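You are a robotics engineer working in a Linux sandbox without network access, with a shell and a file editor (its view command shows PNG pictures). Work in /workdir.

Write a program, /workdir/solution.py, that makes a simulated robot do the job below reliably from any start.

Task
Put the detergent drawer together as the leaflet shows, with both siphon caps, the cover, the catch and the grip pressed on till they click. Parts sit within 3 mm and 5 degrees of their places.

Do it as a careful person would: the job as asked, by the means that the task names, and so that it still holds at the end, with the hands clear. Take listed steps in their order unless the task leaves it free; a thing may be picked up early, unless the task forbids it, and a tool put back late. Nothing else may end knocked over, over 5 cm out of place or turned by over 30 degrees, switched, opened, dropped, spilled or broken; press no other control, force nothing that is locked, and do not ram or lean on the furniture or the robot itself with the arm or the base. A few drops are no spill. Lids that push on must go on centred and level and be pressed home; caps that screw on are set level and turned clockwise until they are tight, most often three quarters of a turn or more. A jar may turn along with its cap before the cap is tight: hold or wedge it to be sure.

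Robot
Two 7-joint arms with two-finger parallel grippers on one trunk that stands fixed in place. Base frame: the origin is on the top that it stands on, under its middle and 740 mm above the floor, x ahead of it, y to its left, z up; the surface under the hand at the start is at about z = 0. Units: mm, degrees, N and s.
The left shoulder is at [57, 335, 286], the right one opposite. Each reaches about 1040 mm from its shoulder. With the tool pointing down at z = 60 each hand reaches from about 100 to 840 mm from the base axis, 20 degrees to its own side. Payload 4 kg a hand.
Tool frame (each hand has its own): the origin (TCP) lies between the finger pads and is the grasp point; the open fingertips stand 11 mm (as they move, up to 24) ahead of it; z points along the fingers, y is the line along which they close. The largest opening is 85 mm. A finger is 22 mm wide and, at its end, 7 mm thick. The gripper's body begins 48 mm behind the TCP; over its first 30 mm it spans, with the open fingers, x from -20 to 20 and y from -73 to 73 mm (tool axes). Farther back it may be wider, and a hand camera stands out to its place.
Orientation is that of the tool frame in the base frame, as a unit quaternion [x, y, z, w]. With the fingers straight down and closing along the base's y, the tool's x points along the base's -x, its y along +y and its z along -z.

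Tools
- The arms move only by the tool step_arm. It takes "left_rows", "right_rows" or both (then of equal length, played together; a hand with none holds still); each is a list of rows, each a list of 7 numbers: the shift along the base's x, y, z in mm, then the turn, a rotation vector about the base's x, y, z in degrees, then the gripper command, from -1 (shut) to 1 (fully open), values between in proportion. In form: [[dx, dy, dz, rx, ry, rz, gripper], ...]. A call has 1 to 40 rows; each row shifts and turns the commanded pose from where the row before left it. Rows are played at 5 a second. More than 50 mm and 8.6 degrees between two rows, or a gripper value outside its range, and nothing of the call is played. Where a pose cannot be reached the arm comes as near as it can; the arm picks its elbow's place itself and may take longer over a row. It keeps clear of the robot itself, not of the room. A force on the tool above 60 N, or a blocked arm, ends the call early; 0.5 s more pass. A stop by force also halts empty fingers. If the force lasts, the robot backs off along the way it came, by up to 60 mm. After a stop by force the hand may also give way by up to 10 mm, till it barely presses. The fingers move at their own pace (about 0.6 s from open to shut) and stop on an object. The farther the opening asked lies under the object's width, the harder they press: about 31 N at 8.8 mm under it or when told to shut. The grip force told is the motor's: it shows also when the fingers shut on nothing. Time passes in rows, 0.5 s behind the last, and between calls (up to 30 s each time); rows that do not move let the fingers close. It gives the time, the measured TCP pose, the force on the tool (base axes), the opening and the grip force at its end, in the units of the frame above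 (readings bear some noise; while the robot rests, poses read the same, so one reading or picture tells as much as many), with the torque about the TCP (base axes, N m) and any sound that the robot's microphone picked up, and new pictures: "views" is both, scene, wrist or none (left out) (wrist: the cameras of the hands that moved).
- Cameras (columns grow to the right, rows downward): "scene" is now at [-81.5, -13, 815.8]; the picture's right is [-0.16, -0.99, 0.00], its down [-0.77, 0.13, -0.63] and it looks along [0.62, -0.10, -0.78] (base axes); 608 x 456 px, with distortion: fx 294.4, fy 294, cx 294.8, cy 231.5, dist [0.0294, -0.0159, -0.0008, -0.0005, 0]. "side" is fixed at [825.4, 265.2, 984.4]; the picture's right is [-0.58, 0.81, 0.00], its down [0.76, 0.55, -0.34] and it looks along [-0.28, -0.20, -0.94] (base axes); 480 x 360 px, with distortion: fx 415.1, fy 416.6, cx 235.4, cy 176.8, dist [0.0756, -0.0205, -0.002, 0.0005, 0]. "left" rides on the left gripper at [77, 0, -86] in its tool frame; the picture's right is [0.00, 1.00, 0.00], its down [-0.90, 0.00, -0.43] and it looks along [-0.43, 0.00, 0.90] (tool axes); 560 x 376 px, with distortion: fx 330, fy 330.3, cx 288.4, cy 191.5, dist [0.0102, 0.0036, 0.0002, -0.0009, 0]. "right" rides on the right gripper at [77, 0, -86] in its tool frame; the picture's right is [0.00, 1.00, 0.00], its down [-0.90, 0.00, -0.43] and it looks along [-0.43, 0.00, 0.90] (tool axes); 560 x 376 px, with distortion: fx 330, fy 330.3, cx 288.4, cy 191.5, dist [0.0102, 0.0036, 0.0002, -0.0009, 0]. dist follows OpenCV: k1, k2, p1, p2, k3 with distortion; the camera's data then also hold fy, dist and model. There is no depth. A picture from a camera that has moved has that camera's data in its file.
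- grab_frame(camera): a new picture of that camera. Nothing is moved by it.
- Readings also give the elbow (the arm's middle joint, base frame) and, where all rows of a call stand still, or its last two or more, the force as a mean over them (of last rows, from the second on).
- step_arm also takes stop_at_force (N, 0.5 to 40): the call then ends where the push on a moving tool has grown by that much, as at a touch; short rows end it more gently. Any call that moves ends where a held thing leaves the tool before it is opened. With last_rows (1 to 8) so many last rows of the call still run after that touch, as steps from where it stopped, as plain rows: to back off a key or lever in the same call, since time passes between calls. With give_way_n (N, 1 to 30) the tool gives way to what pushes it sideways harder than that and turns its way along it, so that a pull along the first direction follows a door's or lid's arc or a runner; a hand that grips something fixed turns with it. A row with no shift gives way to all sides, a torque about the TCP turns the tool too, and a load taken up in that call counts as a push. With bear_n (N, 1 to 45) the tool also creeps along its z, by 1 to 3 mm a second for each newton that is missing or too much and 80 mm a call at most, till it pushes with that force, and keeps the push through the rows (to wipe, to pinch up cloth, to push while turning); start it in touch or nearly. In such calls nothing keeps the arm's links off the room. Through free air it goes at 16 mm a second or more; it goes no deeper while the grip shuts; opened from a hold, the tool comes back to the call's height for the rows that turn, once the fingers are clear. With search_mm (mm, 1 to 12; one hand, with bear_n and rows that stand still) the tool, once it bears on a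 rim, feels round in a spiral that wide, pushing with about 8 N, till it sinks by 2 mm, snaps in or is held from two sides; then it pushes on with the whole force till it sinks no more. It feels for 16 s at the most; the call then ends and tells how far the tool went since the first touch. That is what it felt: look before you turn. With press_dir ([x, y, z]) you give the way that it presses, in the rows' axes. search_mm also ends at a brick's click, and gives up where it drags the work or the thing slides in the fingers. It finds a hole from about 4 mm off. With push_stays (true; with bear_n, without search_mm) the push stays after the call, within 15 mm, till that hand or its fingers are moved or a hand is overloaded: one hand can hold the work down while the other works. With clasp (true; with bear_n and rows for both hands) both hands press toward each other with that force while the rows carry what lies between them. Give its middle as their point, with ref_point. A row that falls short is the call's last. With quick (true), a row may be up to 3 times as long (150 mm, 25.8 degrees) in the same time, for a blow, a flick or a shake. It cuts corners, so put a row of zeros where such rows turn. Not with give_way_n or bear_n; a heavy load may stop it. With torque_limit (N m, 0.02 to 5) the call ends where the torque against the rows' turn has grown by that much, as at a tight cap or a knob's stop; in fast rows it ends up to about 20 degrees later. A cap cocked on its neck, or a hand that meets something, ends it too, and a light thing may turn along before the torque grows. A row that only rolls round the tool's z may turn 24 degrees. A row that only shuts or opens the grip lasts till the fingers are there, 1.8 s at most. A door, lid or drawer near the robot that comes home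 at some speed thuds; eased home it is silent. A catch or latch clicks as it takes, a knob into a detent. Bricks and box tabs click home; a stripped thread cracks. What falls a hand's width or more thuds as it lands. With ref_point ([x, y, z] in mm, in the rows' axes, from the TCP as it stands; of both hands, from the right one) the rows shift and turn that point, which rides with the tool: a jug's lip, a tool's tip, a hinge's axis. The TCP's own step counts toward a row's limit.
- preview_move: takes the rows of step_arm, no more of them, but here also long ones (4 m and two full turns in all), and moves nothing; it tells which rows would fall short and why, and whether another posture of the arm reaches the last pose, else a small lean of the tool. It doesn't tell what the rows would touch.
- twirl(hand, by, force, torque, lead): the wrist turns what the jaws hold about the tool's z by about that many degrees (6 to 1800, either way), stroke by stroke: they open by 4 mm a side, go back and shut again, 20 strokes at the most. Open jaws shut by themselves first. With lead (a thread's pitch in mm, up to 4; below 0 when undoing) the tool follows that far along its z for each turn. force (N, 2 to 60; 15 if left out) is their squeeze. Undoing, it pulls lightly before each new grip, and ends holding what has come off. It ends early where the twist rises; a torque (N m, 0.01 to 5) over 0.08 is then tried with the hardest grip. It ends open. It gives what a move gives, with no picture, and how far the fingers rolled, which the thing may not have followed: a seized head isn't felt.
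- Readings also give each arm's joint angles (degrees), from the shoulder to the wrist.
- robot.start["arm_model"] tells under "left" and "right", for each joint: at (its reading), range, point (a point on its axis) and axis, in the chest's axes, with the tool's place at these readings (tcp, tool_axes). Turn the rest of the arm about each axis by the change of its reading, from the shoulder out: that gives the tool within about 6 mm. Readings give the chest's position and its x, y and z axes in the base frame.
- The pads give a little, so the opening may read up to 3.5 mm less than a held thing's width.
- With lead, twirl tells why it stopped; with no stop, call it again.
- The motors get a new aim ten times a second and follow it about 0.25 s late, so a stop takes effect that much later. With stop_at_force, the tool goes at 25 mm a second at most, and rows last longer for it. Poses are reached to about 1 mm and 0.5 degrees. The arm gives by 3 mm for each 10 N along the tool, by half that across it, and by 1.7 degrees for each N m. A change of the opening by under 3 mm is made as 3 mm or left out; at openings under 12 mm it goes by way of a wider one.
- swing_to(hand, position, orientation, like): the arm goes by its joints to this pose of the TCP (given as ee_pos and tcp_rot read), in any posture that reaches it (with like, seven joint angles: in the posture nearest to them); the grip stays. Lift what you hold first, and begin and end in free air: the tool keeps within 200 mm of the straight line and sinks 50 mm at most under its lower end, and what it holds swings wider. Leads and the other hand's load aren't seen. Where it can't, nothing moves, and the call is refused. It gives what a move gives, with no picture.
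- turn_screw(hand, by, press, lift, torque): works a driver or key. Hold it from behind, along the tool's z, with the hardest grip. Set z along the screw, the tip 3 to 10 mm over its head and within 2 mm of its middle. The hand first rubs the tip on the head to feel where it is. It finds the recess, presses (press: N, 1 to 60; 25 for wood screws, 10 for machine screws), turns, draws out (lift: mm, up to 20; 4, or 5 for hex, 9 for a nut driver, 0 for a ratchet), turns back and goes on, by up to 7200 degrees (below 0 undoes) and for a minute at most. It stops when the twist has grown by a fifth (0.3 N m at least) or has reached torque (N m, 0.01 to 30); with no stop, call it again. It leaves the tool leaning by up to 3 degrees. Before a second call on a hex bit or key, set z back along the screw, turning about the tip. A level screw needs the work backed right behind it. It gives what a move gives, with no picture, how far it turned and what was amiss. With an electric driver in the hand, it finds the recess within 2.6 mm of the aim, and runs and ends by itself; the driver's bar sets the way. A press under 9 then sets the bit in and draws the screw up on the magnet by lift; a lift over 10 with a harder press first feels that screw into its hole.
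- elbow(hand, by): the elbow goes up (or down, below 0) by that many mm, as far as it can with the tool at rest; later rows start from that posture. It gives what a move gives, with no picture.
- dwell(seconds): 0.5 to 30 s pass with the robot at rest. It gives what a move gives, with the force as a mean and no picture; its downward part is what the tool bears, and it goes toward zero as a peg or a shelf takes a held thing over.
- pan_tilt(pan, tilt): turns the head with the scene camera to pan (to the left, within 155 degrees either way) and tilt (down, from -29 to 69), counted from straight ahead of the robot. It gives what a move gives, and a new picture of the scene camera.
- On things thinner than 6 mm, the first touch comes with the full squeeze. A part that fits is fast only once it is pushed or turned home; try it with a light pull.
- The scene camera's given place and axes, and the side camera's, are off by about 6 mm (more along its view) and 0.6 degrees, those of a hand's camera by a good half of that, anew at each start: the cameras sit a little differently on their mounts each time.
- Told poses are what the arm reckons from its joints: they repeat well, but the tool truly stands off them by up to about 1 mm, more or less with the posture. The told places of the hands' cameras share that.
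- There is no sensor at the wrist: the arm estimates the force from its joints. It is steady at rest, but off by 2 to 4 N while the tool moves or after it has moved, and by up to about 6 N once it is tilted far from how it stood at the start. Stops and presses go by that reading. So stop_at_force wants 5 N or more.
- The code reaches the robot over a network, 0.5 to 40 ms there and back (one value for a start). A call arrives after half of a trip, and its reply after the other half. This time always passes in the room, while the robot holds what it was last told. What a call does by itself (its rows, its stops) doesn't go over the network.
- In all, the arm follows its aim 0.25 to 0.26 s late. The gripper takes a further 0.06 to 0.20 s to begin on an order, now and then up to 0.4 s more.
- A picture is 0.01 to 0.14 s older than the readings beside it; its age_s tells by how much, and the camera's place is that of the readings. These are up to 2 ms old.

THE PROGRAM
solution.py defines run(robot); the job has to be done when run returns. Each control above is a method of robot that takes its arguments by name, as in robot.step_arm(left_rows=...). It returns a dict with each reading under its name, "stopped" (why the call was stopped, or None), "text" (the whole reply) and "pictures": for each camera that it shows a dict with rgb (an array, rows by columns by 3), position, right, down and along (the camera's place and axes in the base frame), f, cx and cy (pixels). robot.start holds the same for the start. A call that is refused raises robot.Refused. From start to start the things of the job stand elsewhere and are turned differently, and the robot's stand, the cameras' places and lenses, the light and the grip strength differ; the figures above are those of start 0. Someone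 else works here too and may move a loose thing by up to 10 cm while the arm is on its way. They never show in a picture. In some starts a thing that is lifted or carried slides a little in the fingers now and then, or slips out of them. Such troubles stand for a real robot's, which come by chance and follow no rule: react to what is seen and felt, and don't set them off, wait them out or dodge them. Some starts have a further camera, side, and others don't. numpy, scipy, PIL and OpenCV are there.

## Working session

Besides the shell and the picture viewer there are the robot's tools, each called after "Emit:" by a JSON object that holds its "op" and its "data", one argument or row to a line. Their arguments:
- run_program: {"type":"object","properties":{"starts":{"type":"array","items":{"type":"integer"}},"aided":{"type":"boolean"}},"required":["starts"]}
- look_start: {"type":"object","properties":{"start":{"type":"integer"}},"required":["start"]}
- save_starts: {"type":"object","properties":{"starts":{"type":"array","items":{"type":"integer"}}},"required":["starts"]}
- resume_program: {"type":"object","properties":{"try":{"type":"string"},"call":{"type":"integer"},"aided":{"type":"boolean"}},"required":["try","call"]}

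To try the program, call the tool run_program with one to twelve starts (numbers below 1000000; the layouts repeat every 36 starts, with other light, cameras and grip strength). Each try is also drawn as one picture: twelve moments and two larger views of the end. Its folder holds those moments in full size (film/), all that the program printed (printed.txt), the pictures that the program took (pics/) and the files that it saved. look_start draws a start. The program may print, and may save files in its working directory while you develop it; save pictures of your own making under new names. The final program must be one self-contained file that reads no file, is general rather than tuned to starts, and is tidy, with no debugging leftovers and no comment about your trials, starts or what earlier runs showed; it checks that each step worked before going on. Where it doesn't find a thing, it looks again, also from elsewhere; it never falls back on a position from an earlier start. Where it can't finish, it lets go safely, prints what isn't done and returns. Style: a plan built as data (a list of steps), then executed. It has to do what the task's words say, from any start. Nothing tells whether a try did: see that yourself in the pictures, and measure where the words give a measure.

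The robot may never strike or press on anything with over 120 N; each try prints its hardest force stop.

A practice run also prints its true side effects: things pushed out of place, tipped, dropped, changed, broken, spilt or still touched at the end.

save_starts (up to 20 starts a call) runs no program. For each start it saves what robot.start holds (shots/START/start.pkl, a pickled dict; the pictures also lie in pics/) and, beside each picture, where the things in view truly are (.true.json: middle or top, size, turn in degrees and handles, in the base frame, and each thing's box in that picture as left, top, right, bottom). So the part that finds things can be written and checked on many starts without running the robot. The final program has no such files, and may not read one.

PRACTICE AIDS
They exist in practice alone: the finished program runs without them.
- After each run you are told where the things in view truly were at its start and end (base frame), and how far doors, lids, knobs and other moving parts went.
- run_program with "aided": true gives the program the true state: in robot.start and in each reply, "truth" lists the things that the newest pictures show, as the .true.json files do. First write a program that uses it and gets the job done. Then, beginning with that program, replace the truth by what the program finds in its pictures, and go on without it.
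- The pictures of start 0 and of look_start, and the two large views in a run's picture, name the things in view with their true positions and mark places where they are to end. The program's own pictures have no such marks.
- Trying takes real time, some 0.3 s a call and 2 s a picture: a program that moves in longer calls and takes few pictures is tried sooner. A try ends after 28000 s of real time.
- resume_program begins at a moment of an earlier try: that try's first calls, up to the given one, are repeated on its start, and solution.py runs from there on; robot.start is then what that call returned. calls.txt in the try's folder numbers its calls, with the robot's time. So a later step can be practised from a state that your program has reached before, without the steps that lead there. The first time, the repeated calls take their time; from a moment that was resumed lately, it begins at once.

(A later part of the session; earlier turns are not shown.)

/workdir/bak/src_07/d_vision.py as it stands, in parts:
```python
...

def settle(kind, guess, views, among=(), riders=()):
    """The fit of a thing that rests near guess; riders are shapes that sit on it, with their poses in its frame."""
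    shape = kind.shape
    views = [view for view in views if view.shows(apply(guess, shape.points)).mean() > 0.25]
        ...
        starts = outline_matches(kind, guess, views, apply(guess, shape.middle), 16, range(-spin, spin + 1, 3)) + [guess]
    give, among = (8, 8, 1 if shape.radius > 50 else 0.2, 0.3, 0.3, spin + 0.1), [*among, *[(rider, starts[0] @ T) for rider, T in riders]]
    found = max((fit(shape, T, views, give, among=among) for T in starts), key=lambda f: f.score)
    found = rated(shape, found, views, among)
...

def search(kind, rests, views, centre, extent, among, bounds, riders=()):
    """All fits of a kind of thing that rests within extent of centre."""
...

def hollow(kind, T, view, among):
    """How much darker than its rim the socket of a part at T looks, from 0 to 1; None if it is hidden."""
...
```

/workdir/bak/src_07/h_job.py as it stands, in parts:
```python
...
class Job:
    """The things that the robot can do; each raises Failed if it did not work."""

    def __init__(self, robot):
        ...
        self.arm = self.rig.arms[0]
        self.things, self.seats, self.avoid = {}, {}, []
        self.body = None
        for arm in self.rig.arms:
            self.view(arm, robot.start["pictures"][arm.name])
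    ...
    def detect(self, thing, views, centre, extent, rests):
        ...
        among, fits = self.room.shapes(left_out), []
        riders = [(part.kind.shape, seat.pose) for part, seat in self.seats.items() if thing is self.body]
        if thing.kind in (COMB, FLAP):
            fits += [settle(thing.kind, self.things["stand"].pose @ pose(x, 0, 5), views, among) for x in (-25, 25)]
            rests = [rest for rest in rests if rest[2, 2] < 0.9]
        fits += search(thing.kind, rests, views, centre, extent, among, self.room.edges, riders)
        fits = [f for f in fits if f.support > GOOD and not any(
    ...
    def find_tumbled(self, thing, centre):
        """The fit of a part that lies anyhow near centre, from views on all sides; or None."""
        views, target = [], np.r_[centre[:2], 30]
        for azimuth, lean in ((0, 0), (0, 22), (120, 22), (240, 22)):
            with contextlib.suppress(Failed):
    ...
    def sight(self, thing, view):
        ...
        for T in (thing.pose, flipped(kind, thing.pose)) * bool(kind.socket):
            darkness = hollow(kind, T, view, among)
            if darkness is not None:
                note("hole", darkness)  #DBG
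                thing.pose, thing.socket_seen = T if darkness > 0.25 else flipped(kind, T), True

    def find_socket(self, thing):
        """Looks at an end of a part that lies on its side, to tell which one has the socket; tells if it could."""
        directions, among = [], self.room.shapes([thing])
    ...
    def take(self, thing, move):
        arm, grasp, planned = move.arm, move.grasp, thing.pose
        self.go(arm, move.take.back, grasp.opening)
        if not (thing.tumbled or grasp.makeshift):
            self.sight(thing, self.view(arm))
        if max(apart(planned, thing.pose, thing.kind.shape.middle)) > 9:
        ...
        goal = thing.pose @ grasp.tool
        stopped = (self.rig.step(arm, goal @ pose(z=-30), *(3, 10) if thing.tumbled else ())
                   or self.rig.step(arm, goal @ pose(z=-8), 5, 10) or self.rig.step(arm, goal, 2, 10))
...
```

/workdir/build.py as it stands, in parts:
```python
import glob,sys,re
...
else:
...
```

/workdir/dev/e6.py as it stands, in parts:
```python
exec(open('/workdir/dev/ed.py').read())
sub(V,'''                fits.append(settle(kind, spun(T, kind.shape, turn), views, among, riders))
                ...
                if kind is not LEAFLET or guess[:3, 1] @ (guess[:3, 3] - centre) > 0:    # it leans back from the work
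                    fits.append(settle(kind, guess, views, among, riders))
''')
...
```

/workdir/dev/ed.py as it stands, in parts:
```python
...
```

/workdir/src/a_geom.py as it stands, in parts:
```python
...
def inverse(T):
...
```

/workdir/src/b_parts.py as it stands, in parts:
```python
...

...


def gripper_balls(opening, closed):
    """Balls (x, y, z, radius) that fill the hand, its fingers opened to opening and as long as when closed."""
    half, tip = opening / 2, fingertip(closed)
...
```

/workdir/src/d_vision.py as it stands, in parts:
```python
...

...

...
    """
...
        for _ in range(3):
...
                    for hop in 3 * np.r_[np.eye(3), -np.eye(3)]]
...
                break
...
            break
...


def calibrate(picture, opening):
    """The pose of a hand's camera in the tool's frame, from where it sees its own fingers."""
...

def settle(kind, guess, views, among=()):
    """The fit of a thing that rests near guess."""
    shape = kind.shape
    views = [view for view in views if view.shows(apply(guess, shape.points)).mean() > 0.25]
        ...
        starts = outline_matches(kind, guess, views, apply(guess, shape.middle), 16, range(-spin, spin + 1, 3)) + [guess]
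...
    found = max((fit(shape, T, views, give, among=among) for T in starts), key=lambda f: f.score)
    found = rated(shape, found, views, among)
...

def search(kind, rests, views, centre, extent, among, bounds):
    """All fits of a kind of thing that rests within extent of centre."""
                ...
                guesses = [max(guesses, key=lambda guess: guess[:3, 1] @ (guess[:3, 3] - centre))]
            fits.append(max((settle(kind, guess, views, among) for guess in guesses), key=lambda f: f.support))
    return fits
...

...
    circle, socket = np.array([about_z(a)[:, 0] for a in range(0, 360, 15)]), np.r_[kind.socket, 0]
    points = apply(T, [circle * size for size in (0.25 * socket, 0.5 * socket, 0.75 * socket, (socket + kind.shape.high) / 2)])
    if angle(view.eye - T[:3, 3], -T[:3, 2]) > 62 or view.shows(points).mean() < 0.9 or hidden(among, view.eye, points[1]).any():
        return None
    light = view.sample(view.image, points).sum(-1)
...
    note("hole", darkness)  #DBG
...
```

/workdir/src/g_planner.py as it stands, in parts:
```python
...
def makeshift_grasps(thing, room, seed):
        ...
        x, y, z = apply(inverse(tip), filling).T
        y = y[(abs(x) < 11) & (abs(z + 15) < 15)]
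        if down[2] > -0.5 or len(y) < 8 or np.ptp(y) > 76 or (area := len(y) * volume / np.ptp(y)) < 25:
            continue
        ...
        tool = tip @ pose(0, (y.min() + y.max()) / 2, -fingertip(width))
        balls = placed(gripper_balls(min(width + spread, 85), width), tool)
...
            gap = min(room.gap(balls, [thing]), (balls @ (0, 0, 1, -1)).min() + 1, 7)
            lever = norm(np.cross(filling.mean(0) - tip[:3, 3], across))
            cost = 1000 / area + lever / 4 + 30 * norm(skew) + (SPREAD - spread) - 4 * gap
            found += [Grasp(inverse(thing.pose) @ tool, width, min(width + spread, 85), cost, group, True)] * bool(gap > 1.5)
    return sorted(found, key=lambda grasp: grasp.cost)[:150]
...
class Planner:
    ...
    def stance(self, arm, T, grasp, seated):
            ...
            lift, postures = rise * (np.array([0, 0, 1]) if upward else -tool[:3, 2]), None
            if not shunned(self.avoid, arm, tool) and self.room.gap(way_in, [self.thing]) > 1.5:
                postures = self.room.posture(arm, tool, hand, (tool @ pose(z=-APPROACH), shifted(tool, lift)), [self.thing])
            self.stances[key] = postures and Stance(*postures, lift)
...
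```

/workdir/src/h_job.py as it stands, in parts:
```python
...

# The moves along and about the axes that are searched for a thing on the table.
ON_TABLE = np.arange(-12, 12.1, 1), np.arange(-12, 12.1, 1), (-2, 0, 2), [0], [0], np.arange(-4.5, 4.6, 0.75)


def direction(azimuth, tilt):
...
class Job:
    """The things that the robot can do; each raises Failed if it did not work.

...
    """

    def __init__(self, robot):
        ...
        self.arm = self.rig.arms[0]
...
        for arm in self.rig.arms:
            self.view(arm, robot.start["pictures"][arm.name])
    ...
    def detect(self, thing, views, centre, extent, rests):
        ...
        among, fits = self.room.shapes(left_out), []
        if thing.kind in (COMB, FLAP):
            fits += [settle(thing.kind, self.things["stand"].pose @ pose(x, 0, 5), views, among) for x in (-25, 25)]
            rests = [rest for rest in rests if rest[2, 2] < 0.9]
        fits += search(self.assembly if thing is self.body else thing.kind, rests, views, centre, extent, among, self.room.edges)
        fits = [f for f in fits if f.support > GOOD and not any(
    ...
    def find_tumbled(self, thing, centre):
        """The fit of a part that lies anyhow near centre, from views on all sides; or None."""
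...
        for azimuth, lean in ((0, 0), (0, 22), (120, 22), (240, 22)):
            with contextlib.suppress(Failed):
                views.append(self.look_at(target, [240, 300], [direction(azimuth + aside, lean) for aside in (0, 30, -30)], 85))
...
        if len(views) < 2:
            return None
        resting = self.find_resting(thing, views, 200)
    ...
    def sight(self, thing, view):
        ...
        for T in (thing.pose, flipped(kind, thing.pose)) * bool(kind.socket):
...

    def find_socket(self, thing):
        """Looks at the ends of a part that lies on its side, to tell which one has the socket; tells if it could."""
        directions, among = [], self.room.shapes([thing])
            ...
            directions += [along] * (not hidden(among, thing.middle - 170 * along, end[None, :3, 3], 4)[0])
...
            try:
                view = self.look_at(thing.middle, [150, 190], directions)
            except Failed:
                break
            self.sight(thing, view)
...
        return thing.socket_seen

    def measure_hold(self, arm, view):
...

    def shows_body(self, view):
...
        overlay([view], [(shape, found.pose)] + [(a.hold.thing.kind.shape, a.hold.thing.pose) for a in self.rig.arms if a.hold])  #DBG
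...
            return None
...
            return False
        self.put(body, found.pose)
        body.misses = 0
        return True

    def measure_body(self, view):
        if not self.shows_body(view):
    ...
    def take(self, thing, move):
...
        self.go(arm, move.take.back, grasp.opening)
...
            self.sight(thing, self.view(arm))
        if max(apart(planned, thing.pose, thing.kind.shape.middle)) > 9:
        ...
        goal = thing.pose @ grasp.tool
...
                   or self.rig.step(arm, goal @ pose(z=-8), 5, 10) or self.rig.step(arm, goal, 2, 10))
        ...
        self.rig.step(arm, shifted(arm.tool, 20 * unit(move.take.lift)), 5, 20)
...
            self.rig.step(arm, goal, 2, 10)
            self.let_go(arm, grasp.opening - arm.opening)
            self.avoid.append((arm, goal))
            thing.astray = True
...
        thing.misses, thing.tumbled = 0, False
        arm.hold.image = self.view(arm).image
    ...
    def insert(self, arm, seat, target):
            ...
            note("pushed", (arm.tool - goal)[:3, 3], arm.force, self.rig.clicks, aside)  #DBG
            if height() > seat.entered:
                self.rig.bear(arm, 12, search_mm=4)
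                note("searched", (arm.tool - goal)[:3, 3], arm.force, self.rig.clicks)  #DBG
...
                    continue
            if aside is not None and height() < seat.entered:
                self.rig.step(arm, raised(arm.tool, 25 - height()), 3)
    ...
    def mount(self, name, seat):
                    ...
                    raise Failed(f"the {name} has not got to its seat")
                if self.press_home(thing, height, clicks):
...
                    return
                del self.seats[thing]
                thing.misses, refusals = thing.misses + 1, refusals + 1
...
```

```bash
cd /workdir && cat > /tmp/e5.py <<'EOF'
exec(open('/workdir/dev/ed.py').read())
between(V,'def fit_body(','def calibrate(','''def fit_body(shape, guess, view, among):
    """The fit of the drawer's body on the table near guess.

    One edge of a thin wall is easily taken for the other, so the fit hops on by a wall's thickness while that helps;
    and as the long walls fit anywhere along their length, a doubtful fit is sought farther that way.
    """
    start, give, fits = pose(*guess[:2, 3], rz=heading(guess[:, 0])), (3, 3, 1.5, 0.4, 0.4, 2), []
    for along in (np.arange(-12, 12.1, 1), np.arange(-48, 48.1, 1.5)):
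        moves = along, np.arange(-12, 12.1, 1), (0, 2), [0], [0], np.arange(-4.5, 4.6, 0.75)
        fits.append(fit_widely(shape, start, view, give, start @ pose(z=25), moves, among))
        for _ in range(3):
            hops = [fit(shape, fits[-1].pose @ pose(*hop), [view], give, reaches=(5, 3, 2, 2), among=among)
                    for hop in 3 * np.r_[np.eye(3), -np.eye(3)]]
            before, fits[-1] = fits[-1], max([fits[-1], *hops], key=lambda f: f.support + f.weakest)
            if fits[-1].weakest > 0.85 or fits[-1].weakest < before.weakest + 0.03:
                break
        if fits[0].weakest > 0.78 or not fits[0].length:
            break
    return fits[-1] if fits[-1].weakest > fits[0].weakest + 0.1 else fits[0]


''')
between(V,'def hollow(',None,'''def has_socket(kind, T, view, among):
    """Whether the underside of a part at T shows a socket, darker than its rim; None if that cannot be told."""
    circle, socket = np.array([about_z(a)[:, 0] for a in range(0, 360, 15)]), np.r_[kind.socket, 0]
    points = apply(T, [circle * size for size in (0.25 * socket, 0.5 * socket, 0.75 * socket, (socket + kind.shape.high) / 2)])
    if angle(view.eye - T[:3, 3], -T[:3, 2]) > 62 or view.shows(points).mean() < 0.9 or hidden(among, view.eye, points[1]).any():
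        return None
    light = view.sample(view.image, points).sum(-1)
    darkness = 1 - np.percentile(light[:3], 10) / np.median(light[3])
    note("hole", darkness)  #DBG
    return None if 0.15 < darkness < 0.27 else darkness > 0.2
''') if False else None
s=open(V).read(); s=s[:s.index('def hollow(')]+'''def has_socket(kind, T, view, among):
    """Whether the underside of a part at T shows a socket, darker than its rim; None if that cannot be told."""
    circle, socket = np.array([about_z(a)[:, 0] for a in range(0, 360, 15)]), np.r_[kind.socket, 0]
    points = apply(T, [circle * size for size in (0.25 * socket, 0.5 * socket, 0.75 * socket, (socket + kind.shape.high) / 2)])
    if angle(view.eye - T[:3, 3], -T[:3, 2]) > 62 or view.shows(points).mean() < 0.9 or hidden(among, view.eye, points[1]).any():
        return None
    light = view.sample(view.image, points).sum(-1)
    darkness = 1 - np.percentile(light[:3], 10) / np.median(light[3])
    note("hole", darkness)  #DBG
    return None if 0.15 < darkness < 0.27 else darkness > 0.2
'''; open(V,'w').write(s)
sub(H,'''            darkness = hollow(kind, T, view, among)
            if darkness is not None:
                note("hole", darkness)  #DBG
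                thing.pose, thing.socket_seen = T if darkness > 0.25 else flipped(kind, T), True
''','''            if (socket := has_socket(kind, T, view, among)) is not None:
                thing.pose, thing.socket_seen = T if socket else flipped(kind, T), True
''')
sub(H,'''        try:
            view = self.look_at(thing.middle, [150, 190], directions)
        except Failed:
            return False
        self.sight(thing, view)
        return thing.socket_seen
''','''        while directions and not thing.socket_seen:
            try:
                view = self.look_at(thing.middle, [150, 190], directions)
            except Failed:
                break
            self.sight(thing, view)
            directions = [along for along in directions if angle(along, view.pose[:3, 2]) > 24]
        return thing.socket_seen
''')
sub(H,'''"""Looks at an end of a part that lies on its side, to tell''','''"""Looks at the ends of a part that lies on its side, to tell''')
between(H,'    def shows_body(','    def measure_body(','''    def shows_body(self, view):
        """Corrects the body's pose, if view shows it near where it was; tells if it does, or None if it looks elsewhere."""
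        body, shape = self.body, self.assembly.shape
        found = fit_body(shape, body.pose, view, self.room.shapes([body, *self.fitted]))
        note("measure", round(found.support, 2), round(found.weakest, 2), int(found.length), (found.pose - body.pose)[:3, 3], turn_between(body.pose, found.pose), found.pose[2, 3])  #DBG
        overlay([view], [(shape, found.pose)] + [(a.hold.thing.kind.shape, a.hold.thing.pose) for a in self.rig.arms if a.hold])  #DBG
        if found.length < 300:
            return None
        if found.support < GOOD or found.weakest < FAIR or abs(found.pose[2, 3]) > 6:
            return False
        self.put(body, found.pose)
        body.misses = 0
        return True

''')
sub(H,'''        self.things, self.seats, self.avoid = {}, {}, []
        self.body = None
''','''        self.things, self.seats, self.fitted, self.avoid = {}, {}, [], []
        self.body, self.assembly = None, BODY
''')
sub(H,'''    """The things that the robot can do; each raises Failed if it did not work."""
''','''    """The things that the robot can do; each raises Failed if it did not work.

    It keeps the seats of the parts that are in the body; those that are home are fitted, and belong to the assembly.
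    """
''')
sub(H,'''        riders = [(part.kind.shape, seat.pose) for part, seat in self.seats.items() if thing is self.body]
        if thing.kind in (COMB, FLAP):
''','''        if thing.kind in (COMB, FLAP):
''')
sub(H,'''search(thing.kind, rests, views, centre, extent, among, self.room.edges, riders)''','''search(self.assembly if thing is self.body else thing.kind, rests, views, centre, extent, among, self.room.edges)''')
sub(V,'''def settle(kind, guess, views, among=(), riders=()):
    """The fit of a thing that rests near guess; riders are shapes that sit on it, with their poses in its frame."""
''','''def settle(kind, guess, views, among=()):
    """The fit of a thing that rests near guess."""
''')
sub(V,'''    give, among = (8, 8, 1 if shape.radius > 50 else 0.2, 0.3, 0.3, spin + 0.1), [*among, *[(rider, starts[0] @ T) for rider, T in riders]]
''','''    give = 8, 8, 1 if shape.radius > 50 else 0.2, 0.3, 0.3, spin + 0.1
''')
sub(V,'among, bounds, riders=()):','among, bounds):')
sub(V,'settle(kind, guess, views, among, riders)','settle(kind, guess, views, among)')
sub(H,'''                if self.press_home(thing, height, clicks):
                    return
''','''                if self.press_home(thing, height, clicks):
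                    self.fitted, self.assembly = [*self.fitted, thing], joined(self.assembly, thing.kind, seat.pose)
                    return
''')
sub(H,'''        views, target = [], np.r_[centre[:2], 30]
''','''        views, shown, target = [], set(), np.r_[centre[:2], 30]
''')
sub(H,'''                self.shows_body(views[-1])
        if len(views) < 2:
''','''                shown.add(self.shows_body(views[-1]))
        if shown - {None} == {False}:
            self.relocate(self.body)
        if len(views) < 2:
''')
sub(H,'''        self.rig.step(arm, shifted(goal, move.take.lift), *(5, 20) if thing.tumbled else ())
''','''        if self.room.gap(placed(self.hand(arm), goal), [t for t in self.room.things if t not in self.with_riders(self.body)] + [thing]) < 6:
            pass
        self.rig.step(arm, shifted(goal, move.take.lift), *(5, 20) if thing.tumbled else ())
''') if False else None
sub(H,'''        self.rig.step(arm, shifted(goal, move.take.lift), *(5, 20) if thing.tumbled else ())
''','''        if crowded and self.shows_body(self.view(arm)) is False:
            self.rig.step(arm, goal, 2, 10)
            self.let_go(arm, grasp.opening - arm.opening)
            self.avoid.append((arm, goal))
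            thing.astray = True
            raise self.miss(self.body, "has come along")
        self.rig.step(arm, shifted(goal, move.take.lift), *(5, 20) if crowded else ())
''')
sub(H,'''        arm, grasp, planned = move.arm, move.grasp, thing.pose
        self.go(arm, move.take.back, grasp.opening)
        if not (thing.tumbled or grasp.makeshift):
''','''        """Grips and lifts a part; where it lies crowded, more slowly, and minding that the body stays behind."""
        arm, grasp, planned, crowded = move.arm, move.grasp, thing.pose, thing.tumbled or move.grasp.makeshift
        self.go(arm, move.take.back, grasp.opening)
        if not crowded:
''')
sub(H,'*(3, 10) if thing.tumbled else ())','*(3, 10) if crowded else ())')
sub(H,'''            if height() > seat.entered:
                self.rig.bear(arm, 12, search_mm=4)
                note("searched", (arm.tool - goal)[:3, 3], arm.force, self.rig.clicks)  #DBG
''','''            if height() > seat.entered:
                self.rig.bear(arm, 12, search_mm=4)
                note("searched", (arm.tool - goal)[:3, 3], arm.force, self.rig.clicks)  #DBG
                if norm((arm.tool - goal)[:2, 3]) > 4 and height() > 5 and aside is None:    # it may have gone down beside the guide
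                    self.rig.step(arm, raised(arm.tool, seat.mouth + 15 - height()), 5)
                    continue
''')
sub(G,'''        balls = placed(gripper_balls(min(width + spread, 85), width), tool)
        if (shape.distance(apply(inverse(thing.pose), balls[:, :3])) - balls[:, 3]).min() > 1:
''','''        balls = placed(gripper_balls(min(width + spread, 85), width), tool)
        if (shape.distance(apply(inverse(thing.pose), balls[:, :3])) - balls[:, 3]).min() > 1 and room.gap(
                placed(between_fingers(min(width + spread, 85), width), tool), [thing]) > 0:
''')
sub(B,'''def gripper_balls(opening, closed):
''','''def between_fingers(opening, closed):
    """Points, as balls without size, that fill the space which the pads close on."""
    return np.array([(x, y, fingertip(closed) - z, 0) for x in (-11, -5.5, 0, 5.5, 11)
                     for y in np.linspace(-opening / 2, opening / 2, int(opening / 2.5)) for z in (0, 7, 14)])


def gripper_balls(opening, closed):
''')
sub(G,'''            if not shunned(self.avoid, arm, tool) and self.room.gap(way_in, [self.thing]) > 1.5:
''','''            pinched = placed(between_fingers(self.grasps[grasp].opening, self.widths[grasp]), tool)
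            if not shunned(self.avoid, arm, tool) and self.room.gap(way_in, [self.thing]) > 1.5 and (
                    seated or self.room.gap(pinched, [self.thing]) > 0):
''') if False else None
EOF
python /tmp/e5.py && python build.py && grep -n "hollow\|ON_TABLE" src/*.py; sed -n '/    def take/,/    def let_go/p' src/h_job.py
```

```text
2006 lines
src/h_job.py:11:ON_TABLE = np.arange(-12, 12.1, 1), np.arange(-12, 12.1, 1), (-2, 0, 2), [0], [0], np.arange(-4.5, 4.6, 0.75)
    def take(self, thing, move):
        """Grips and lifts a part; where it lies crowded, more slowly, and minding that the body stays behind."""
        arm, grasp, planned, crowded = move.arm, move.grasp, thing.pose, thing.tumbled or move.grasp.makeshift
        self.go(arm, move.take.back, grasp.opening)
        if not crowded:
            self.sight(thing, self.view(arm))
        if max(apart(planned, thing.pose, thing.kind.shape.middle)) > 9:
            raise Failed(f"the {thing.name} lies otherwise than planned")
        goal = thing.pose @ grasp.tool
        stopped = (self.rig.step(arm, goal @ pose(z=-30), *(3, 10) if crowded else ())
                   or self.rig.step(arm, goal @ pose(z=-8), 5, 10) or self.rig.step(arm, goal, 2, 10))
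        there = not stopped or norm((arm.tool - goal)[:3, 3]) < 2.5
        if there:
            self.rig.set_fingers(arm, 0)
        note("gripped", arm.opening, grasp.width, (inverse(goal) @ arm.tool)[:3, 3], arm.force)  #DBG
        least, most = (2, grasp.opening - 2) if grasp.makeshift else (max(grasp.width - 4, 1), grasp.width + 2.5)
        if not (there and least < arm.opening < most):
            self.let_go(arm, grasp.opening - arm.opening)
            raise self.miss(thing, "was not gripped")
        taken = shifted(inverse(grasp.tool), (inverse(arm.tool) @ goal)[:3, 3] * (1, 0, 1))
        arm.hold = Hold(thing, arm.opening, heading(-arm.tool[2, [2, 0]]), taken, taken, taken, poor=grasp.makeshift)
        self.rig.step(arm, shifted(arm.tool, 20 * unit(move.take.lift)), 5, 20)
        if crowded and self.shows_body(self.view(arm)) is False:
            self.rig.step(arm, goal, 2, 10)
            self.let_go(arm, grasp.opening - arm.opening)
            self.avoid.append((arm, goal))
            thing.astray = True
            raise self.miss(self.body, "has come along")
        self.rig.step(arm, shifted(goal, move.take.lift), *(5, 20) if crowded else ())
        thing.misses, thing.tumbled = 0, False
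        arm.hold.image = self.view(arm).image

    def let_go(self, arm, spread):
```

```bash
cd /workdir && cat > /tmp/e6.py <<'EOF'
exec(open('/workdir/dev/ed.py').read())
sub(H,'''
# The moves along and about the axes that are searched for a thing on the table.
ON_TABLE = np.arange(-12, 12.1, 1), np.arange(-12, 12.1, 1), (-2, 0, 2), [0], [0], np.arange(-4.5, 4.6, 0.75)
''','')
sub(G,'''        y = y[(abs(x) < 11) & (abs(z + 15) < 15)]
''','''        y, beside = (y[(abs(x) < half) & (abs(z + 15) < 15)] for half in (11, 17))
''')
sub(G,'''(SPREAD - spread) - 4 * gap
''','''(SPREAD - spread) - 4 * gap + 6 * (np.ptp(beside) - np.ptp(y))
''')
EOF
python /tmp/e6.py && python build.py && cat > dev/t35.py <<'EOF'
exec(open('/workdir/dev/lib.py').read())
ims=[]
for r in sys.argv[1:]:
  for name in ('left','right'):
    d=rundir(r); pic=loadpic(d.split('/')[-1],'000_'+name); op=85.1
    cam=calibrate(pic,op); view=View(pic,cam); fingers=finger_shape(op); marks=np.flatnonzero(fingers.marked)
    out=[]
    for dz in (-4,-2,0,2,4):
        f=fit(fingers,pose(*(dz*view.pose[:3,2])),[view],(5,5,5,.3,.3,.3),view.pose,(3,2,2),index=marks); out.append((round(f.support,2),round((inverse(cam)@inverse(f.pose)@cam)[2,3],1)))
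    print(r,name,(inverse(NOMINAL_CAMERA)@cam)[:3,3],turn_between(NOMINAL_CAMERA,cam),[tuple(map(float,o)) for o in out])
    im=cv2.resize(pic['rgb'][...,::-1],None,fx=3,fy=3,interpolation=cv2.INTER_CUBIC); im=(255*(im/255)**.6).astype('u1')
    for u,v in (view.pixels(fingers.points[marks])+.5)*3-.5: cv2.circle(im,(int(u*16),int(v*16)),12,(0,255,255),-1,cv2.LINE_AA,4)
    ims.append(np.hstack([im[650:,250:600],im[650:,1100:1450]]))
cv2.imwrite('pics/a.png',tile(ims[:4],1400))
EOF
python dev/t35.py 22.24 22.17 22.25 22.18 22.19 22.30 22.32 22.33
```

```text
2003 lines
22.24 left [ 1.06 -0.05  3.21] [ 0.26  0.1  -0.33] [(0.98, -0.0), (0.97, -0.0), (0.97, -0.0), (0.97, -0.0), (0.78, -3.1)]
22.24 right [ 1.99 -2.91 -4.89] [-0.12  0.11 -0.11] [(1.0, -0.0), (1.0, -0.0), (0.99, -0.0), (1.0, -0.0), (1.0, -0.0)]
22.17 left [ 2.43 -1.65 -2.24] [-0.28  0.09  0.05] [(0.96, -0.0), (0.96, -0.0), (0.96, -0.0), (0.96, -0.0), (0.72, -2.6)]
22.17 right [ 0.09 -1.89 -2.63] [0.03 0.2  0.04] [(0.96, -0.0), (0.97, -0.0), (0.96, -0.0), (0.96, -0.0), (0.96, -0.0)]
22.25 left [-1.52  3.2   4.01] [-0.32  0.24  0.35] [(0.9, 0.2), (0.99, -0.0), (0.99, -0.0), (0.99, -0.0), (0.99, -0.0)]
22.25 right [ 0.78  0.01 -4.42] [-0.49 -0.13  0.03] [(0.98, 0.0), (0.98, 0.0), (0.98, 0.0), (0.98, 0.0), (0.84, -2.8)]
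22.18 left [ 1.08  1.05 -1.19] [ 0.13 -0.06 -0.05] [(0.94, 0.1), (0.95, 0.0), (0.95, -0.0), (0.95, -0.0), (0.92, -0.0)]
22.18 right [-1.93 -0.41 -3.19] [ 0.07  0.15 -0.26] [(0.98, -0.0), (0.98, -0.0), (0.98, -0.0), (0.98, -0.0), (0.78, -2.0)]
22.19 left [-0.14 -1.06  3.22] [-0.15  0.06  0.39] [(0.99, 0.0), (0.99, 0.0), (0.99, 0.0), (0.99, -0.0), (0.99, -0.0)]
22.19 right [-0.25  2.18 -1.41] [-0.08  0.3   0.02] [(0.99, -0.0), (0.99, -0.0), (0.99, -0.0), (0.99, -0.1), (0.91, -0.1)]
22.30 left [-0.31  2.9  -2.11] [-0.4   0.01  0.19] [(0.97, 0.0), (0.98, -0.0), (0.98, -0.0), (0.98, -0.0), (0.98, 0.0)]
22.30 right [-4.25  0.84  5.19] [-0.26  0.07  0.34] [(0.76, 0.4), (0.99, -0.0), (0.99, -0.0), (0.99, -0.0), (0.79, -2.1)]
22.32 left [0.16 1.93 7.78] [ 0.26 -0.05 -0.21] [(0.82, 0.6), (0.99, 0.0), (0.99, 0.0), (1.0, 0.0), (0.99, -0.0)]
22.32 right [2.55 3.22 9.24] [-0.23 -0.08 -0.06] [(0.87, 0.4), (0.94, 0.0), (0.93, 0.0), (0.93, 0.0), (0.82, -0.9)]
22.33 left [ 0.39 -2.69  1.77] [-0.09 -0.01  0.26] [(0.99, 0.0), (0.98, -0.0), (0.98, -0.0), (0.98, -0.0), (0.85, 0.1)]
22.33 right [-1.09 -0.46  2.14] [-0.27  0.05 -0.08] [(0.97, -0.0), (0.98, -0.0), (0.97, -0.0), (0.98, -0.0), (0.98, -0.0)]
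```

View /workdir/pics/a.png

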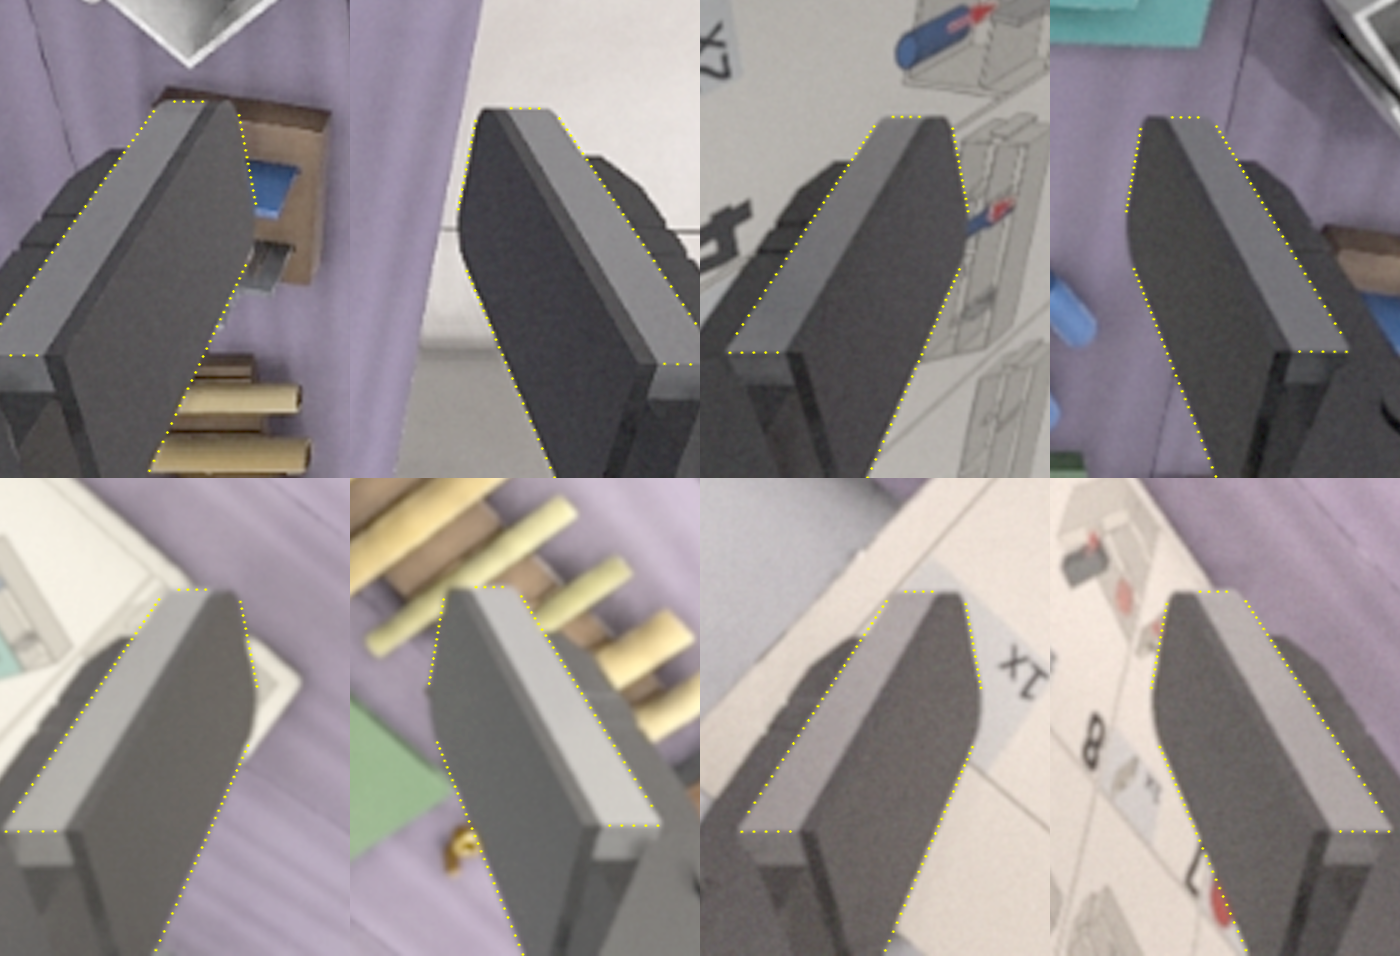

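```bash
cd /workdir && cp -r src bak/src_08 && python build.py dev/drop.py && python -c "import ast;ast.parse(open('solution.py').read())" && df -h /workdir | tail -1
```

```text
2020 lines
/dev/vda        252G  5.7G   76G   7% /
```

Emit:
{"op": "run_program", "data": {
  "starts": [0,1,2,3,4,5],
  "aided": true
}}

```text
start 0: the program ran to its end; ended at 1102 s after 612 calls; force stops 0; side effects: none; picture: runs/023_start0/film.png
truly, at the start (base frame, mm): detergent drawer body middle [510.0, 105.0, 26.0], turned -97.0 degrees; liquid flap middle [700.0, -2.0, 38.0], turned -168.0 degrees; powder comb middle [749.0, 8.0, 38.0], turned -168.0 degrees; drawer front panel middle [274.0, 81.0, 40.0], turned 164.0 degrees; siphon cap middle [657.0, 189.0, 9.0], turned -102.0 degrees; siphon cap middle [857.0, -26.0, 9.0], turned 92.0 degrees; softener cover middle [624.0, -134.0, 13.0], turned 126.0 degrees; release catch middle [346.0, -134.0, 10.0], turned -19.0 degrees; drawer grip middle [371.0, 73.0, 8.0], turned -24.0 degrees; detergent drawer leaflet middle [455.0, -337.0, 133.0], turned 173.0 degrees; slotted drying stand middle [725.0, 3.0, 9.0], turned -168.0 degrees
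truly, at the end (base frame, mm): detergent drawer body middle [513.0, 103.0, 26.0], turned -98.0 degrees; liquid flap middle [476.0, 67.0, 37.0], turned -98.0 degrees; powder comb middle [492.0, 181.0, 37.0], turned -98.0 degrees; drawer front panel middle [495.0, -22.0, 41.0], turned -98.0 degrees; siphon cap middle [549.0, 135.0, 24.0], turned 172.0 degrees; siphon cap middle [557.0, 190.0, 24.0], turned 103.0 degrees; softener cover middle [553.0, 163.0, 58.0], turned 82.0 degrees; release catch middle [537.0, 44.0, 50.0], turned -27.0 degrees; drawer grip middle [495.0, -26.0, 79.0], turned 82.0 degrees

start 1: the program ran to its end; ended at 659 s after 250 calls; force stops 0; side effects: none; picture: runs/023_start1/film.png
truly, at the start (base frame, mm): detergent drawer body middle [272.0, 536.0, 26.0], turned 35.0 degrees; liquid flap middle [433.0, 485.0, 38.0], turned -148.0 degrees; powder comb middle [475.0, 512.0, 38.0], turned -148.0 degrees; drawer front panel middle [161.0, 182.0, 40.0], turned -61.0 degrees; siphon cap middle [545.0, 431.0, 9.0], turned -56.0 degrees; siphon cap middle [430.0, 321.0, 9.0], turned -21.0 degrees; softener cover middle [269.0, 331.0, 13.0], turned -126.0 degrees; release catch middle [611.0, 461.0, 10.0], turned 150.0 degrees; drawer grip middle [265.0, 155.0, 8.0], turned 138.0 degrees; slotted drying stand middle [454.0, 498.0, 9.0], turned -148.0 degrees; detergent drawer leaflet middle [538.0, 147.0, 133.0], turned -145.0 degrees; medium bamboo cane middle [576.0, 647.0, 17.0], turned -135.0 degrees; thick bamboo cane middle [607.0, 678.0, 19.0], turned -135.0 degrees; thin bamboo cane middle [638.0, 709.0, 16.0], turned -135.0 degrees; cane rest middle [654.0, 725.0, 7.0], turned -135.0 degrees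; thin bamboo cane middle [669.0, 741.0, 16.0], turned -135.0 degrees
truly, at the end (base frame, mm): detergent drawer body middle [273.0, 537.0, 26.0], turned 35.0 degrees; liquid flap middle [324.0, 534.0, 37.0], turned -145.0 degrees; powder comb middle [230.0, 469.0, 37.0], turned -145.0 degrees; drawer front panel middle [161.0, 182.0, 40.0], turned -61.0 degrees; siphon cap middle [218.0, 558.0, 13.0], turned 117.0 degrees; siphon cap middle [430.0, 321.0, 9.0], turned -21.0 degrees; softener cover middle [269.0, 331.0, 13.0], turned -126.0 degrees; release catch middle [611.0, 461.0, 10.0], turned 150.0 degrees; drawer grip middle [265.0, 155.0, 8.0], turned 138.0 degrees
Stopped, as the first siphon cap cannot be gripped as it lies.  Not fitted: first siphon cap, second siphon cap, softener cover, release catch, front panel, grip.

start 2: the program ran to its end; ended at 752 s after 286 calls; force stops 0; side effects: none; picture: runs/023_start2/film.png
truly, at the start (base frame, mm): detergent drawer body middle [393.0, 114.0, 26.0], turned 0.0 degrees; liquid flap middle [699.0, 53.0, 38.0], turned -166.0 degrees; powder comb middle [748.0, 65.0, 38.0], turned -166.0 degrees; drawer front panel middle [143.0, -51.0, 40.0], turned 7.0 degrees; siphon cap middle [648.0, -106.0, 9.0], turned -25.0 degrees; siphon cap middle [357.0, -156.0, 9.0], turned 104.0 degrees; softener cover middle [504.0, -119.0, 13.0], turned 124.0 degrees; release catch middle [166.0, 87.0, 10.0], turned 70.0 degrees; drawer grip middle [260.0, -38.0, 8.0], turned 137.0 degrees; detergent drawer leaflet middle [429.0, -341.0, 133.0], turned 171.0 degrees
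truly, at the end (base frame, mm): detergent drawer body middle [392.0, 113.0, 26.0], turned 0.0 degrees; liquid flap middle [433.0, 82.0, 37.0], turned -180.0 degrees; powder comb middle [318.0, 82.0, 37.0], turned -180.0 degrees; drawer front panel middle [143.0, -51.0, 40.0], turned 7.0 degrees; siphon cap middle [300.0, 145.0, 24.0], turned -162.0 degrees; siphon cap middle [307.0, 163.0, 13.0], turned 85.0 degrees; softener cover middle [504.0, -119.0, 13.0], turned 124.0 degrees; release catch middle [166.0, 87.0, 10.0], turned 70.0 degrees; drawer grip middle [260.0, -38.0, 8.0], turned 137.0 degrees
Stopped, as the second siphon cap cannot be gripped as it lies.  Not fitted: second siphon cap, softener cover, release catch, front panel, grip.

start 3: the program ran to its end; ended at 2228 s after 983 calls; force stops 0; side effects: none; picture: runs/023_start3/film.png
truly, at the start (base frame, mm): detergent drawer body middle [392.0, 358.0, 26.0], turned -134.0 degrees; liquid flap middle [574.0, 427.0, 38.0], turned -127.0 degrees; powder comb middle [604.0, 466.0, 38.0], turned -127.0 degrees; drawer front panel middle [176.0, 412.0, 40.0], turned 69.0 degrees; siphon cap middle [599.0, 286.0, 9.0], turned -151.0 degrees; siphon cap middle [679.0, 500.0, 9.0], turned -169.0 degrees; softener cover middle [489.0, 240.0, 13.0], turned -163.0 degrees; release catch middle [273.0, 165.0, 10.0], turned 17.0 degrees; drawer grip middle [379.0, 122.0, 8.0], turned -134.0 degrees; detergent drawer leaflet middle [685.0, 141.0, 133.0], turned -124.0 degrees; slotted drying stand middle [589.0, 447.0, 9.0], turned -127.0 degrees; medium bamboo cane middle [682.0, 612.0, 17.0], turned -135.0 degrees; thick bamboo cane middle [713.0, 643.0, 19.0], turned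 -135.0 degrees
truly, at the end (base frame, mm): detergent drawer body middle [392.0, 358.0, 26.0], turned -134.0 degrees; liquid flap middle [302.0, 512.0, 2.0], turned 120.0 degrees; powder comb middle [422.0, 433.0, 37.0], turned -134.0 degrees; drawer front panel middle [176.0, 412.0, 40.0], turned 69.0 degrees; siphon cap middle [599.0, 286.0, 9.0], turned -151.0 degrees; siphon cap middle [679.0, 500.0, 9.0], turned -169.0 degrees; softener cover middle [489.0, 240.0, 13.0], turned -163.0 degrees; release catch middle [273.0, 165.0, 10.0], turned 17.0 degrees; drawer grip middle [379.0, 122.0, 8.0], turned -134.0 degrees
Stopped, as the liquid flap has not got to its seat.  Not fitted: liquid flap, first siphon cap, second siphon cap, softener cover, release catch, front panel, grip.

start 4: the program ran to its end; ended at 712 s after 280 calls; force stops 0; side effects: none; picture: runs/023_start4/film.png
truly, at the start (base frame, mm): detergent drawer body middle [515.0, 134.0, 26.0], turned -98.0 degrees; liquid flap middle [656.0, 73.0, 38.0], turned -164.0 degrees; powder comb middle [704.0, 87.0, 38.0], turned -164.0 degrees; drawer front panel middle [329.0, 110.0, 40.0], turned -13.0 degrees; siphon cap middle [682.0, -92.0, 9.0], turned 161.0 degrees; siphon cap middle [385.0, -70.0, 9.0], turned 94.0 degrees; softener cover middle [553.0, -93.0, 13.0], turned 144.0 degrees; release catch middle [233.0, -69.0, 10.0], turned 118.0 degrees; drawer grip middle [199.0, -167.0, 8.0], turned -124.0 degrees; slotted drying stand middle [680.0, 80.0, 9.0], turned -164.0 degrees; detergent drawer leaflet middle [556.0, -326.0, 133.0], turned -170.0 degrees
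truly, at the end (base frame, mm): detergent drawer body middle [515.0, 135.0, 26.0], turned -98.0 degrees; liquid flap middle [478.0, 98.0, 37.0], turned -98.0 degrees; powder comb middle [494.0, 212.0, 37.0], turned -98.0 degrees; drawer front panel middle [329.0, 110.0, 40.0], turned -13.0 degrees; siphon cap middle [682.0, -92.0, 9.0], turned 161.0 degrees; siphon cap middle [571.0, 186.0, 13.0], turned 165.0 degrees; softener cover middle [553.0, -93.0, 13.0], turned 144.0 degrees; release catch middle [233.0, -69.0, 10.0], turned 118.0 degrees; drawer grip middle [199.0, -167.0, 8.0], turned -124.0 degrees
Stopped, as the first siphon cap cannot be gripped as it lies.  Not fitted: first siphon cap, second siphon cap, softener cover, release catch, front panel, grip.

start 5: the program ran to its end; ended at 2020 s after 929 calls; force stops 0; side effects: sd front on the floor; picture: runs/023_start5/film.png
truly, at the start (base frame, mm): detergent drawer body middle [612.0, 157.0, 26.0], turned 84.0 degrees; liquid flap middle [781.0, -44.0, 38.0], turned 178.0 degrees; powder comb middle [831.0, -46.0, 38.0], turned 178.0 degrees; drawer front panel middle [319.0, 25.0, 40.0], turned -90.0 degrees; siphon cap middle [611.0, -144.0, 9.0], turned 56.0 degrees; siphon cap middle [715.0, -145.0, 9.0], turned 102.0 degrees; softener cover middle [619.0, -67.0, 13.0], turned 175.0 degrees; release catch middle [365.0, -132.0, 10.0], turned -169.0 degrees; drawer grip middle [370.0, -55.0, 8.0], turned -153.0 degrees; detergent drawer leaflet middle [533.0, -307.0, 133.0], turned 180.0 degrees
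truly, at the end (base frame, mm): detergent drawer body middle [617.0, 151.0, 26.0], turned 84.0 degrees; liquid flap middle [653.0, 189.0, 37.0], turned -96.0 degrees; powder comb middle [642.0, 74.0, 37.0], turned -96.0 degrees; drawer front panel middle [110.0, 120.0, -729.0], turned -107.0 degrees; siphon cap middle [577.0, 62.0, 24.0], turned -80.0 degrees; siphon cap middle [583.0, 118.0, 24.0], turned 47.0 degrees; softener cover middle [580.0, 90.0, 58.0], turned -96.0 degrees; release catch middle [592.0, 210.0, 50.0], turned -69.0 degrees; drawer grip middle [370.0, -55.0, 8.0], turned -153.0 degrees
Stopped, as the front panel cannot be gripped as it lies.  Not fitted: front panel, grip.
```

```bash
cd /workdir && for s in 0 1 2 4; do echo == $s; grep "DROP\|TROUBLE\|tumbled\|MOVE\|gripped\|Traceback\|END\|   TRUE [a-z]" runs/023_start$s/log.txt | sed 's/array//g' | awk '/DROP/{f=14} f>0{print; f--}' | cut -c1-170; done
```

```text
== 0
[41 95s] DROP powder comb [-80.18 -44.   137.49]
[43 97s] TROUBLE the powder comb was dropped for a test
[69 140s] tumbled [(0.59, 197, ([489., 191.,  52.]), 83), (0.36, -130, ([376.,  77.,  34.]), 106), (0.36, -129, ([374.,  80.,  25.]), 75)]
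[69 140s]    TRUE powder comb [495.0, 191.0, 53.0] 61 -96.0
[69 140s] MOVE powder comb left 4 4 4.56 18.56 True False [531.25 273.12  29.26]
[75 175s] gripped 3.9 4.56 [-0.12  0.1   0.04] [ 0.7 -0.4  0.1]
[79 180s] TROUBLE the powder comb has left the fingers
[101 210s] tumbled [(0.69, 429, ([496., 194.,  68.]), 46), (0.61, 268, ([490., 195.,  61.]), 42), (0.59, 216, ([498., 195.,  64.]), 136)]
[101 210s]    TRUE powder comb [492.0, 194.0, 64.0] 45 -95.0
[101 210s] MOVE powder comb left 31 15 4 18 False True [487.87 182.99   3.6 ]
[109 243s] gripped 3.9 4 [-0.36 -0.45 -0.14] [ 0.2  0.6 -0.1]
[137 288s] MOVE liquid flap left 7 7 28 42 False True [473.44  69.08   3.51]
[145 301s] gripped 28.1 28 [ 0.65  0.32 -0.68] [ 0.4 -0.8  1.1]
[153 313s] DROP liquid flap [ 89.69 -10.5  137.61]
[155 315s] TROUBLE the liquid flap was dropped for a test
[183 352s] tumbled [(0.8, 488, ([457.,  28.,  55.]), 61), (0.57, 171, ([474.,  26.,  54.]), 79), (0.7, 383, ([460.,  28.,  57.]), 52)]
[183 352s]    TRUE liquid flap [462.0, 28.0, 53.0] 61 -98.0
[183 352s] MOVE liquid flap left 46 15 4 18 False True [474.2   68.87   3.61]
[192 374s] gripped 3.9 4 [0.35 0.62 0.26] [0.3 0.5 1.8]
[228 429s] MOVE first siphon cap left 38 38 39 53 False False [650.    80.5    8.97]
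[238 448s] gripped 38.9 39 [ 0.77  0.35 -0.45] [0.  0.2 1. ]
[252 467s] MOVE first siphon cap left 38 52 18 32 False False [650. 100.   0.]
[263 495s] gripped 17.2 18 [ 0.84 -0.09 -0.6 ] [-0.3  0.8 -0.8]
[276 519s] MOVE first siphon cap left 0 0 18 32 False True [553.6  192.99   3.38]
[285 537s] gripped 17.2 18 [-0.43 -0.81 -0.13] [-0.4 -0.7  0.4]
[315 588s] MOVE second siphon cap left 37 52 18 32 False False [700. 125.   0.]
[326 607s] gripped 17.9 18 [-0.25  0.33 -0.3 ] [ 0.4 -0.6  1.6]
[482 863s] DROP grip [166.24 -19.58 156.83]
[484 866s] TROUBLE the grip was dropped for a test
[491 875s] MOVE grip left 45 45 80 85 False False [368.07 -96.    10.  ]
[501 895s] gripped 80.0 80 [-0.44  0.24 -0.39] [-0.4 -0.6  1.6]
[519 922s] MOVE grip right 60 30 80 85 False True [494.83 -27.04  70.58]
[532 956s] gripped 80.0 80 [-0.06  0.12  0.15] [-1.9 -0.5 -0.8]
[545 976s] TROUBLE the body is not where it was
[575 1015s] MOVE grip right 33 30 80.0 85 True True [495.62 -24.26  70.49]
[583 1038s] TROUBLE the body is not where it was
[590 1052s] MOVE grip right 33 30 80.0 85 True True [493.83 -25.18  70.88]
[612 1102s] END cpu 196.74 pics 104
== 1
[118 244s] DROP first siphon cap [-44.02  51.95 112.72]
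[120 246s] TROUBLE the first siphon cap was dropped for a test
[143 282s] tumbled [(0.93, 223, ([217., 558.,  12.]), 89), (0.93, 222, ([217., 558.,  13.]), 89), (0.93, 231, ([217., 558.,  13.]), 89)]
[143 282s]    TRUE siphon cap [218.0, 558.0, 13.0] 90 117.0
[143 282s]    TRUE siphon cap [430.0, 321.0, 9.0] 90 -21.0
[143 282s] TROUBLE the first siphon cap cannot be gripped as it lies
[158 328s] tumbled [(0.94, 216, ([218., 558.,  12.]), 87), (0.93, 224, ([218., 558.,  12.]), 85), (0.93, 223, ([218., 558.,  13.]), 86)]
[158 328s]    TRUE siphon cap [218.0, 558.0, 13.0] 90 117.0
[158 328s]    TRUE siphon cap [430.0, 321.0, 9.0] 90 -21.0
[158 328s] TROUBLE the first siphon cap cannot be gripped as it lies
[173 374s] tumbled [(0.93, 225, ([218., 558.,  13.]), 86), (0.93, 224, ([218., 558.,  13.]), 86), (0.93, 214, ([218., 558.,  13.]), 86)]
[173 374s]    TRUE siphon cap [218.0, 558.0, 13.0] 90 117.0
[173 374s]    TRUE siphon cap [430.0, 321.0, 9.0] 90 -21.0
[173 374s] TROUBLE the first siphon cap cannot be gripped as it lies
== 2
[169 320s] DROP second siphon cap [-51.25  46.93 113.98]
[171 322s] TROUBLE the second siphon cap was dropped for a test
[194 357s] tumbled [(0.53, 38, ([306., 163.,  21.]), 148), (0.48, 16, ([306., 163.,  20.]), 150), (0.5, 23, ([313., 156.,  24.]), 154)]
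[194 357s]    TRUE siphon cap [300.0, 145.0, 24.0] 0 -162.0
[194 357s]    TRUE siphon cap [307.0, 163.0, 13.0] 89 85.0
[194 357s] TROUBLE the second siphon cap cannot be gripped as it lies
[206 403s] tumbled [(0.7, 127, ([308., 162.,  13.]), 87), (0.6, 72, ([308., 161.,  13.]), 88), (0.59, 63, ([307., 160.,  13.]), 88)]
[206 403s]    TRUE siphon cap [300.0, 145.0, 24.0] 0 -162.0
[206 403s]    TRUE siphon cap [307.0, 163.0, 13.0] 89 85.0
[206 403s] TROUBLE the second siphon cap cannot be gripped as it lies
[219 454s] tumbled [(0.76, 150, ([308., 162.,  10.]), 91), (0.41, -16, ([427.,  85.,  69.]), 145), (0.4, -25, ([426.,  88.,  75.]), 147)]
[219 454s]    TRUE siphon cap [300.0, 145.0, 24.0] 0 -162.0
[219 454s]    TRUE siphon cap [307.0, 163.0, 13.0] 89 85.0
[219 454s] TROUBLE the second siphon cap cannot be gripped as it lies
== 4
[129 244s] DROP first siphon cap [-88.27  45.16 114.74]
[131 246s] TROUBLE the first siphon cap was dropped for a test
[155 278s] tumbled [(0.4, -16, ([480., 117.,  66.]), 140), (0.38, -26, ([481., 119.,  68.]), 40), (0.35, -42, ([494., 115.,  62.]), 155)]
[155 278s]    TRUE siphon cap [682.0, -92.0, 9.0] 90 161.0
[155 278s]    TRUE siphon cap [571.0, 186.0, 13.0] 90 165.0
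[187 329s] tumbled [(0.91, 278, ([571., 187.,  13.]), 87), (0.92, 283, ([571., 187.,  13.]), 88), (0.92, 283, ([571., 187.,  13.]), 87)]
[187 329s]    TRUE siphon cap [682.0, -92.0, 9.0] 90 161.0
[187 329s]    TRUE siphon cap [571.0, 186.0, 13.0] 90 165.0
[187 329s] TROUBLE the first siphon cap cannot be gripped as it lies
[200 374s] tumbled [(0.88, 219, ([571., 187.,  12.]), 91), (0.88, 218, ([571., 187.,  12.]), 91), (0.88, 218, ([571., 187.,  12.]), 91)]
[200 374s]    TRUE siphon cap [682.0, -92.0, 9.0] 90 161.0
[200 374s]    TRUE siphon cap [571.0, 186.0, 13.0] 90 165.0
[200 374s] TROUBLE the first siphon cap cannot be gripped as it lies
[213 421s] tumbled [(0.88, 219, ([571., 187.,  12.]), 91), (0.88, 219, ([571., 187.,  12.]), 91), (0.88, 220, ([571., 187.,  12.]), 91)]
```

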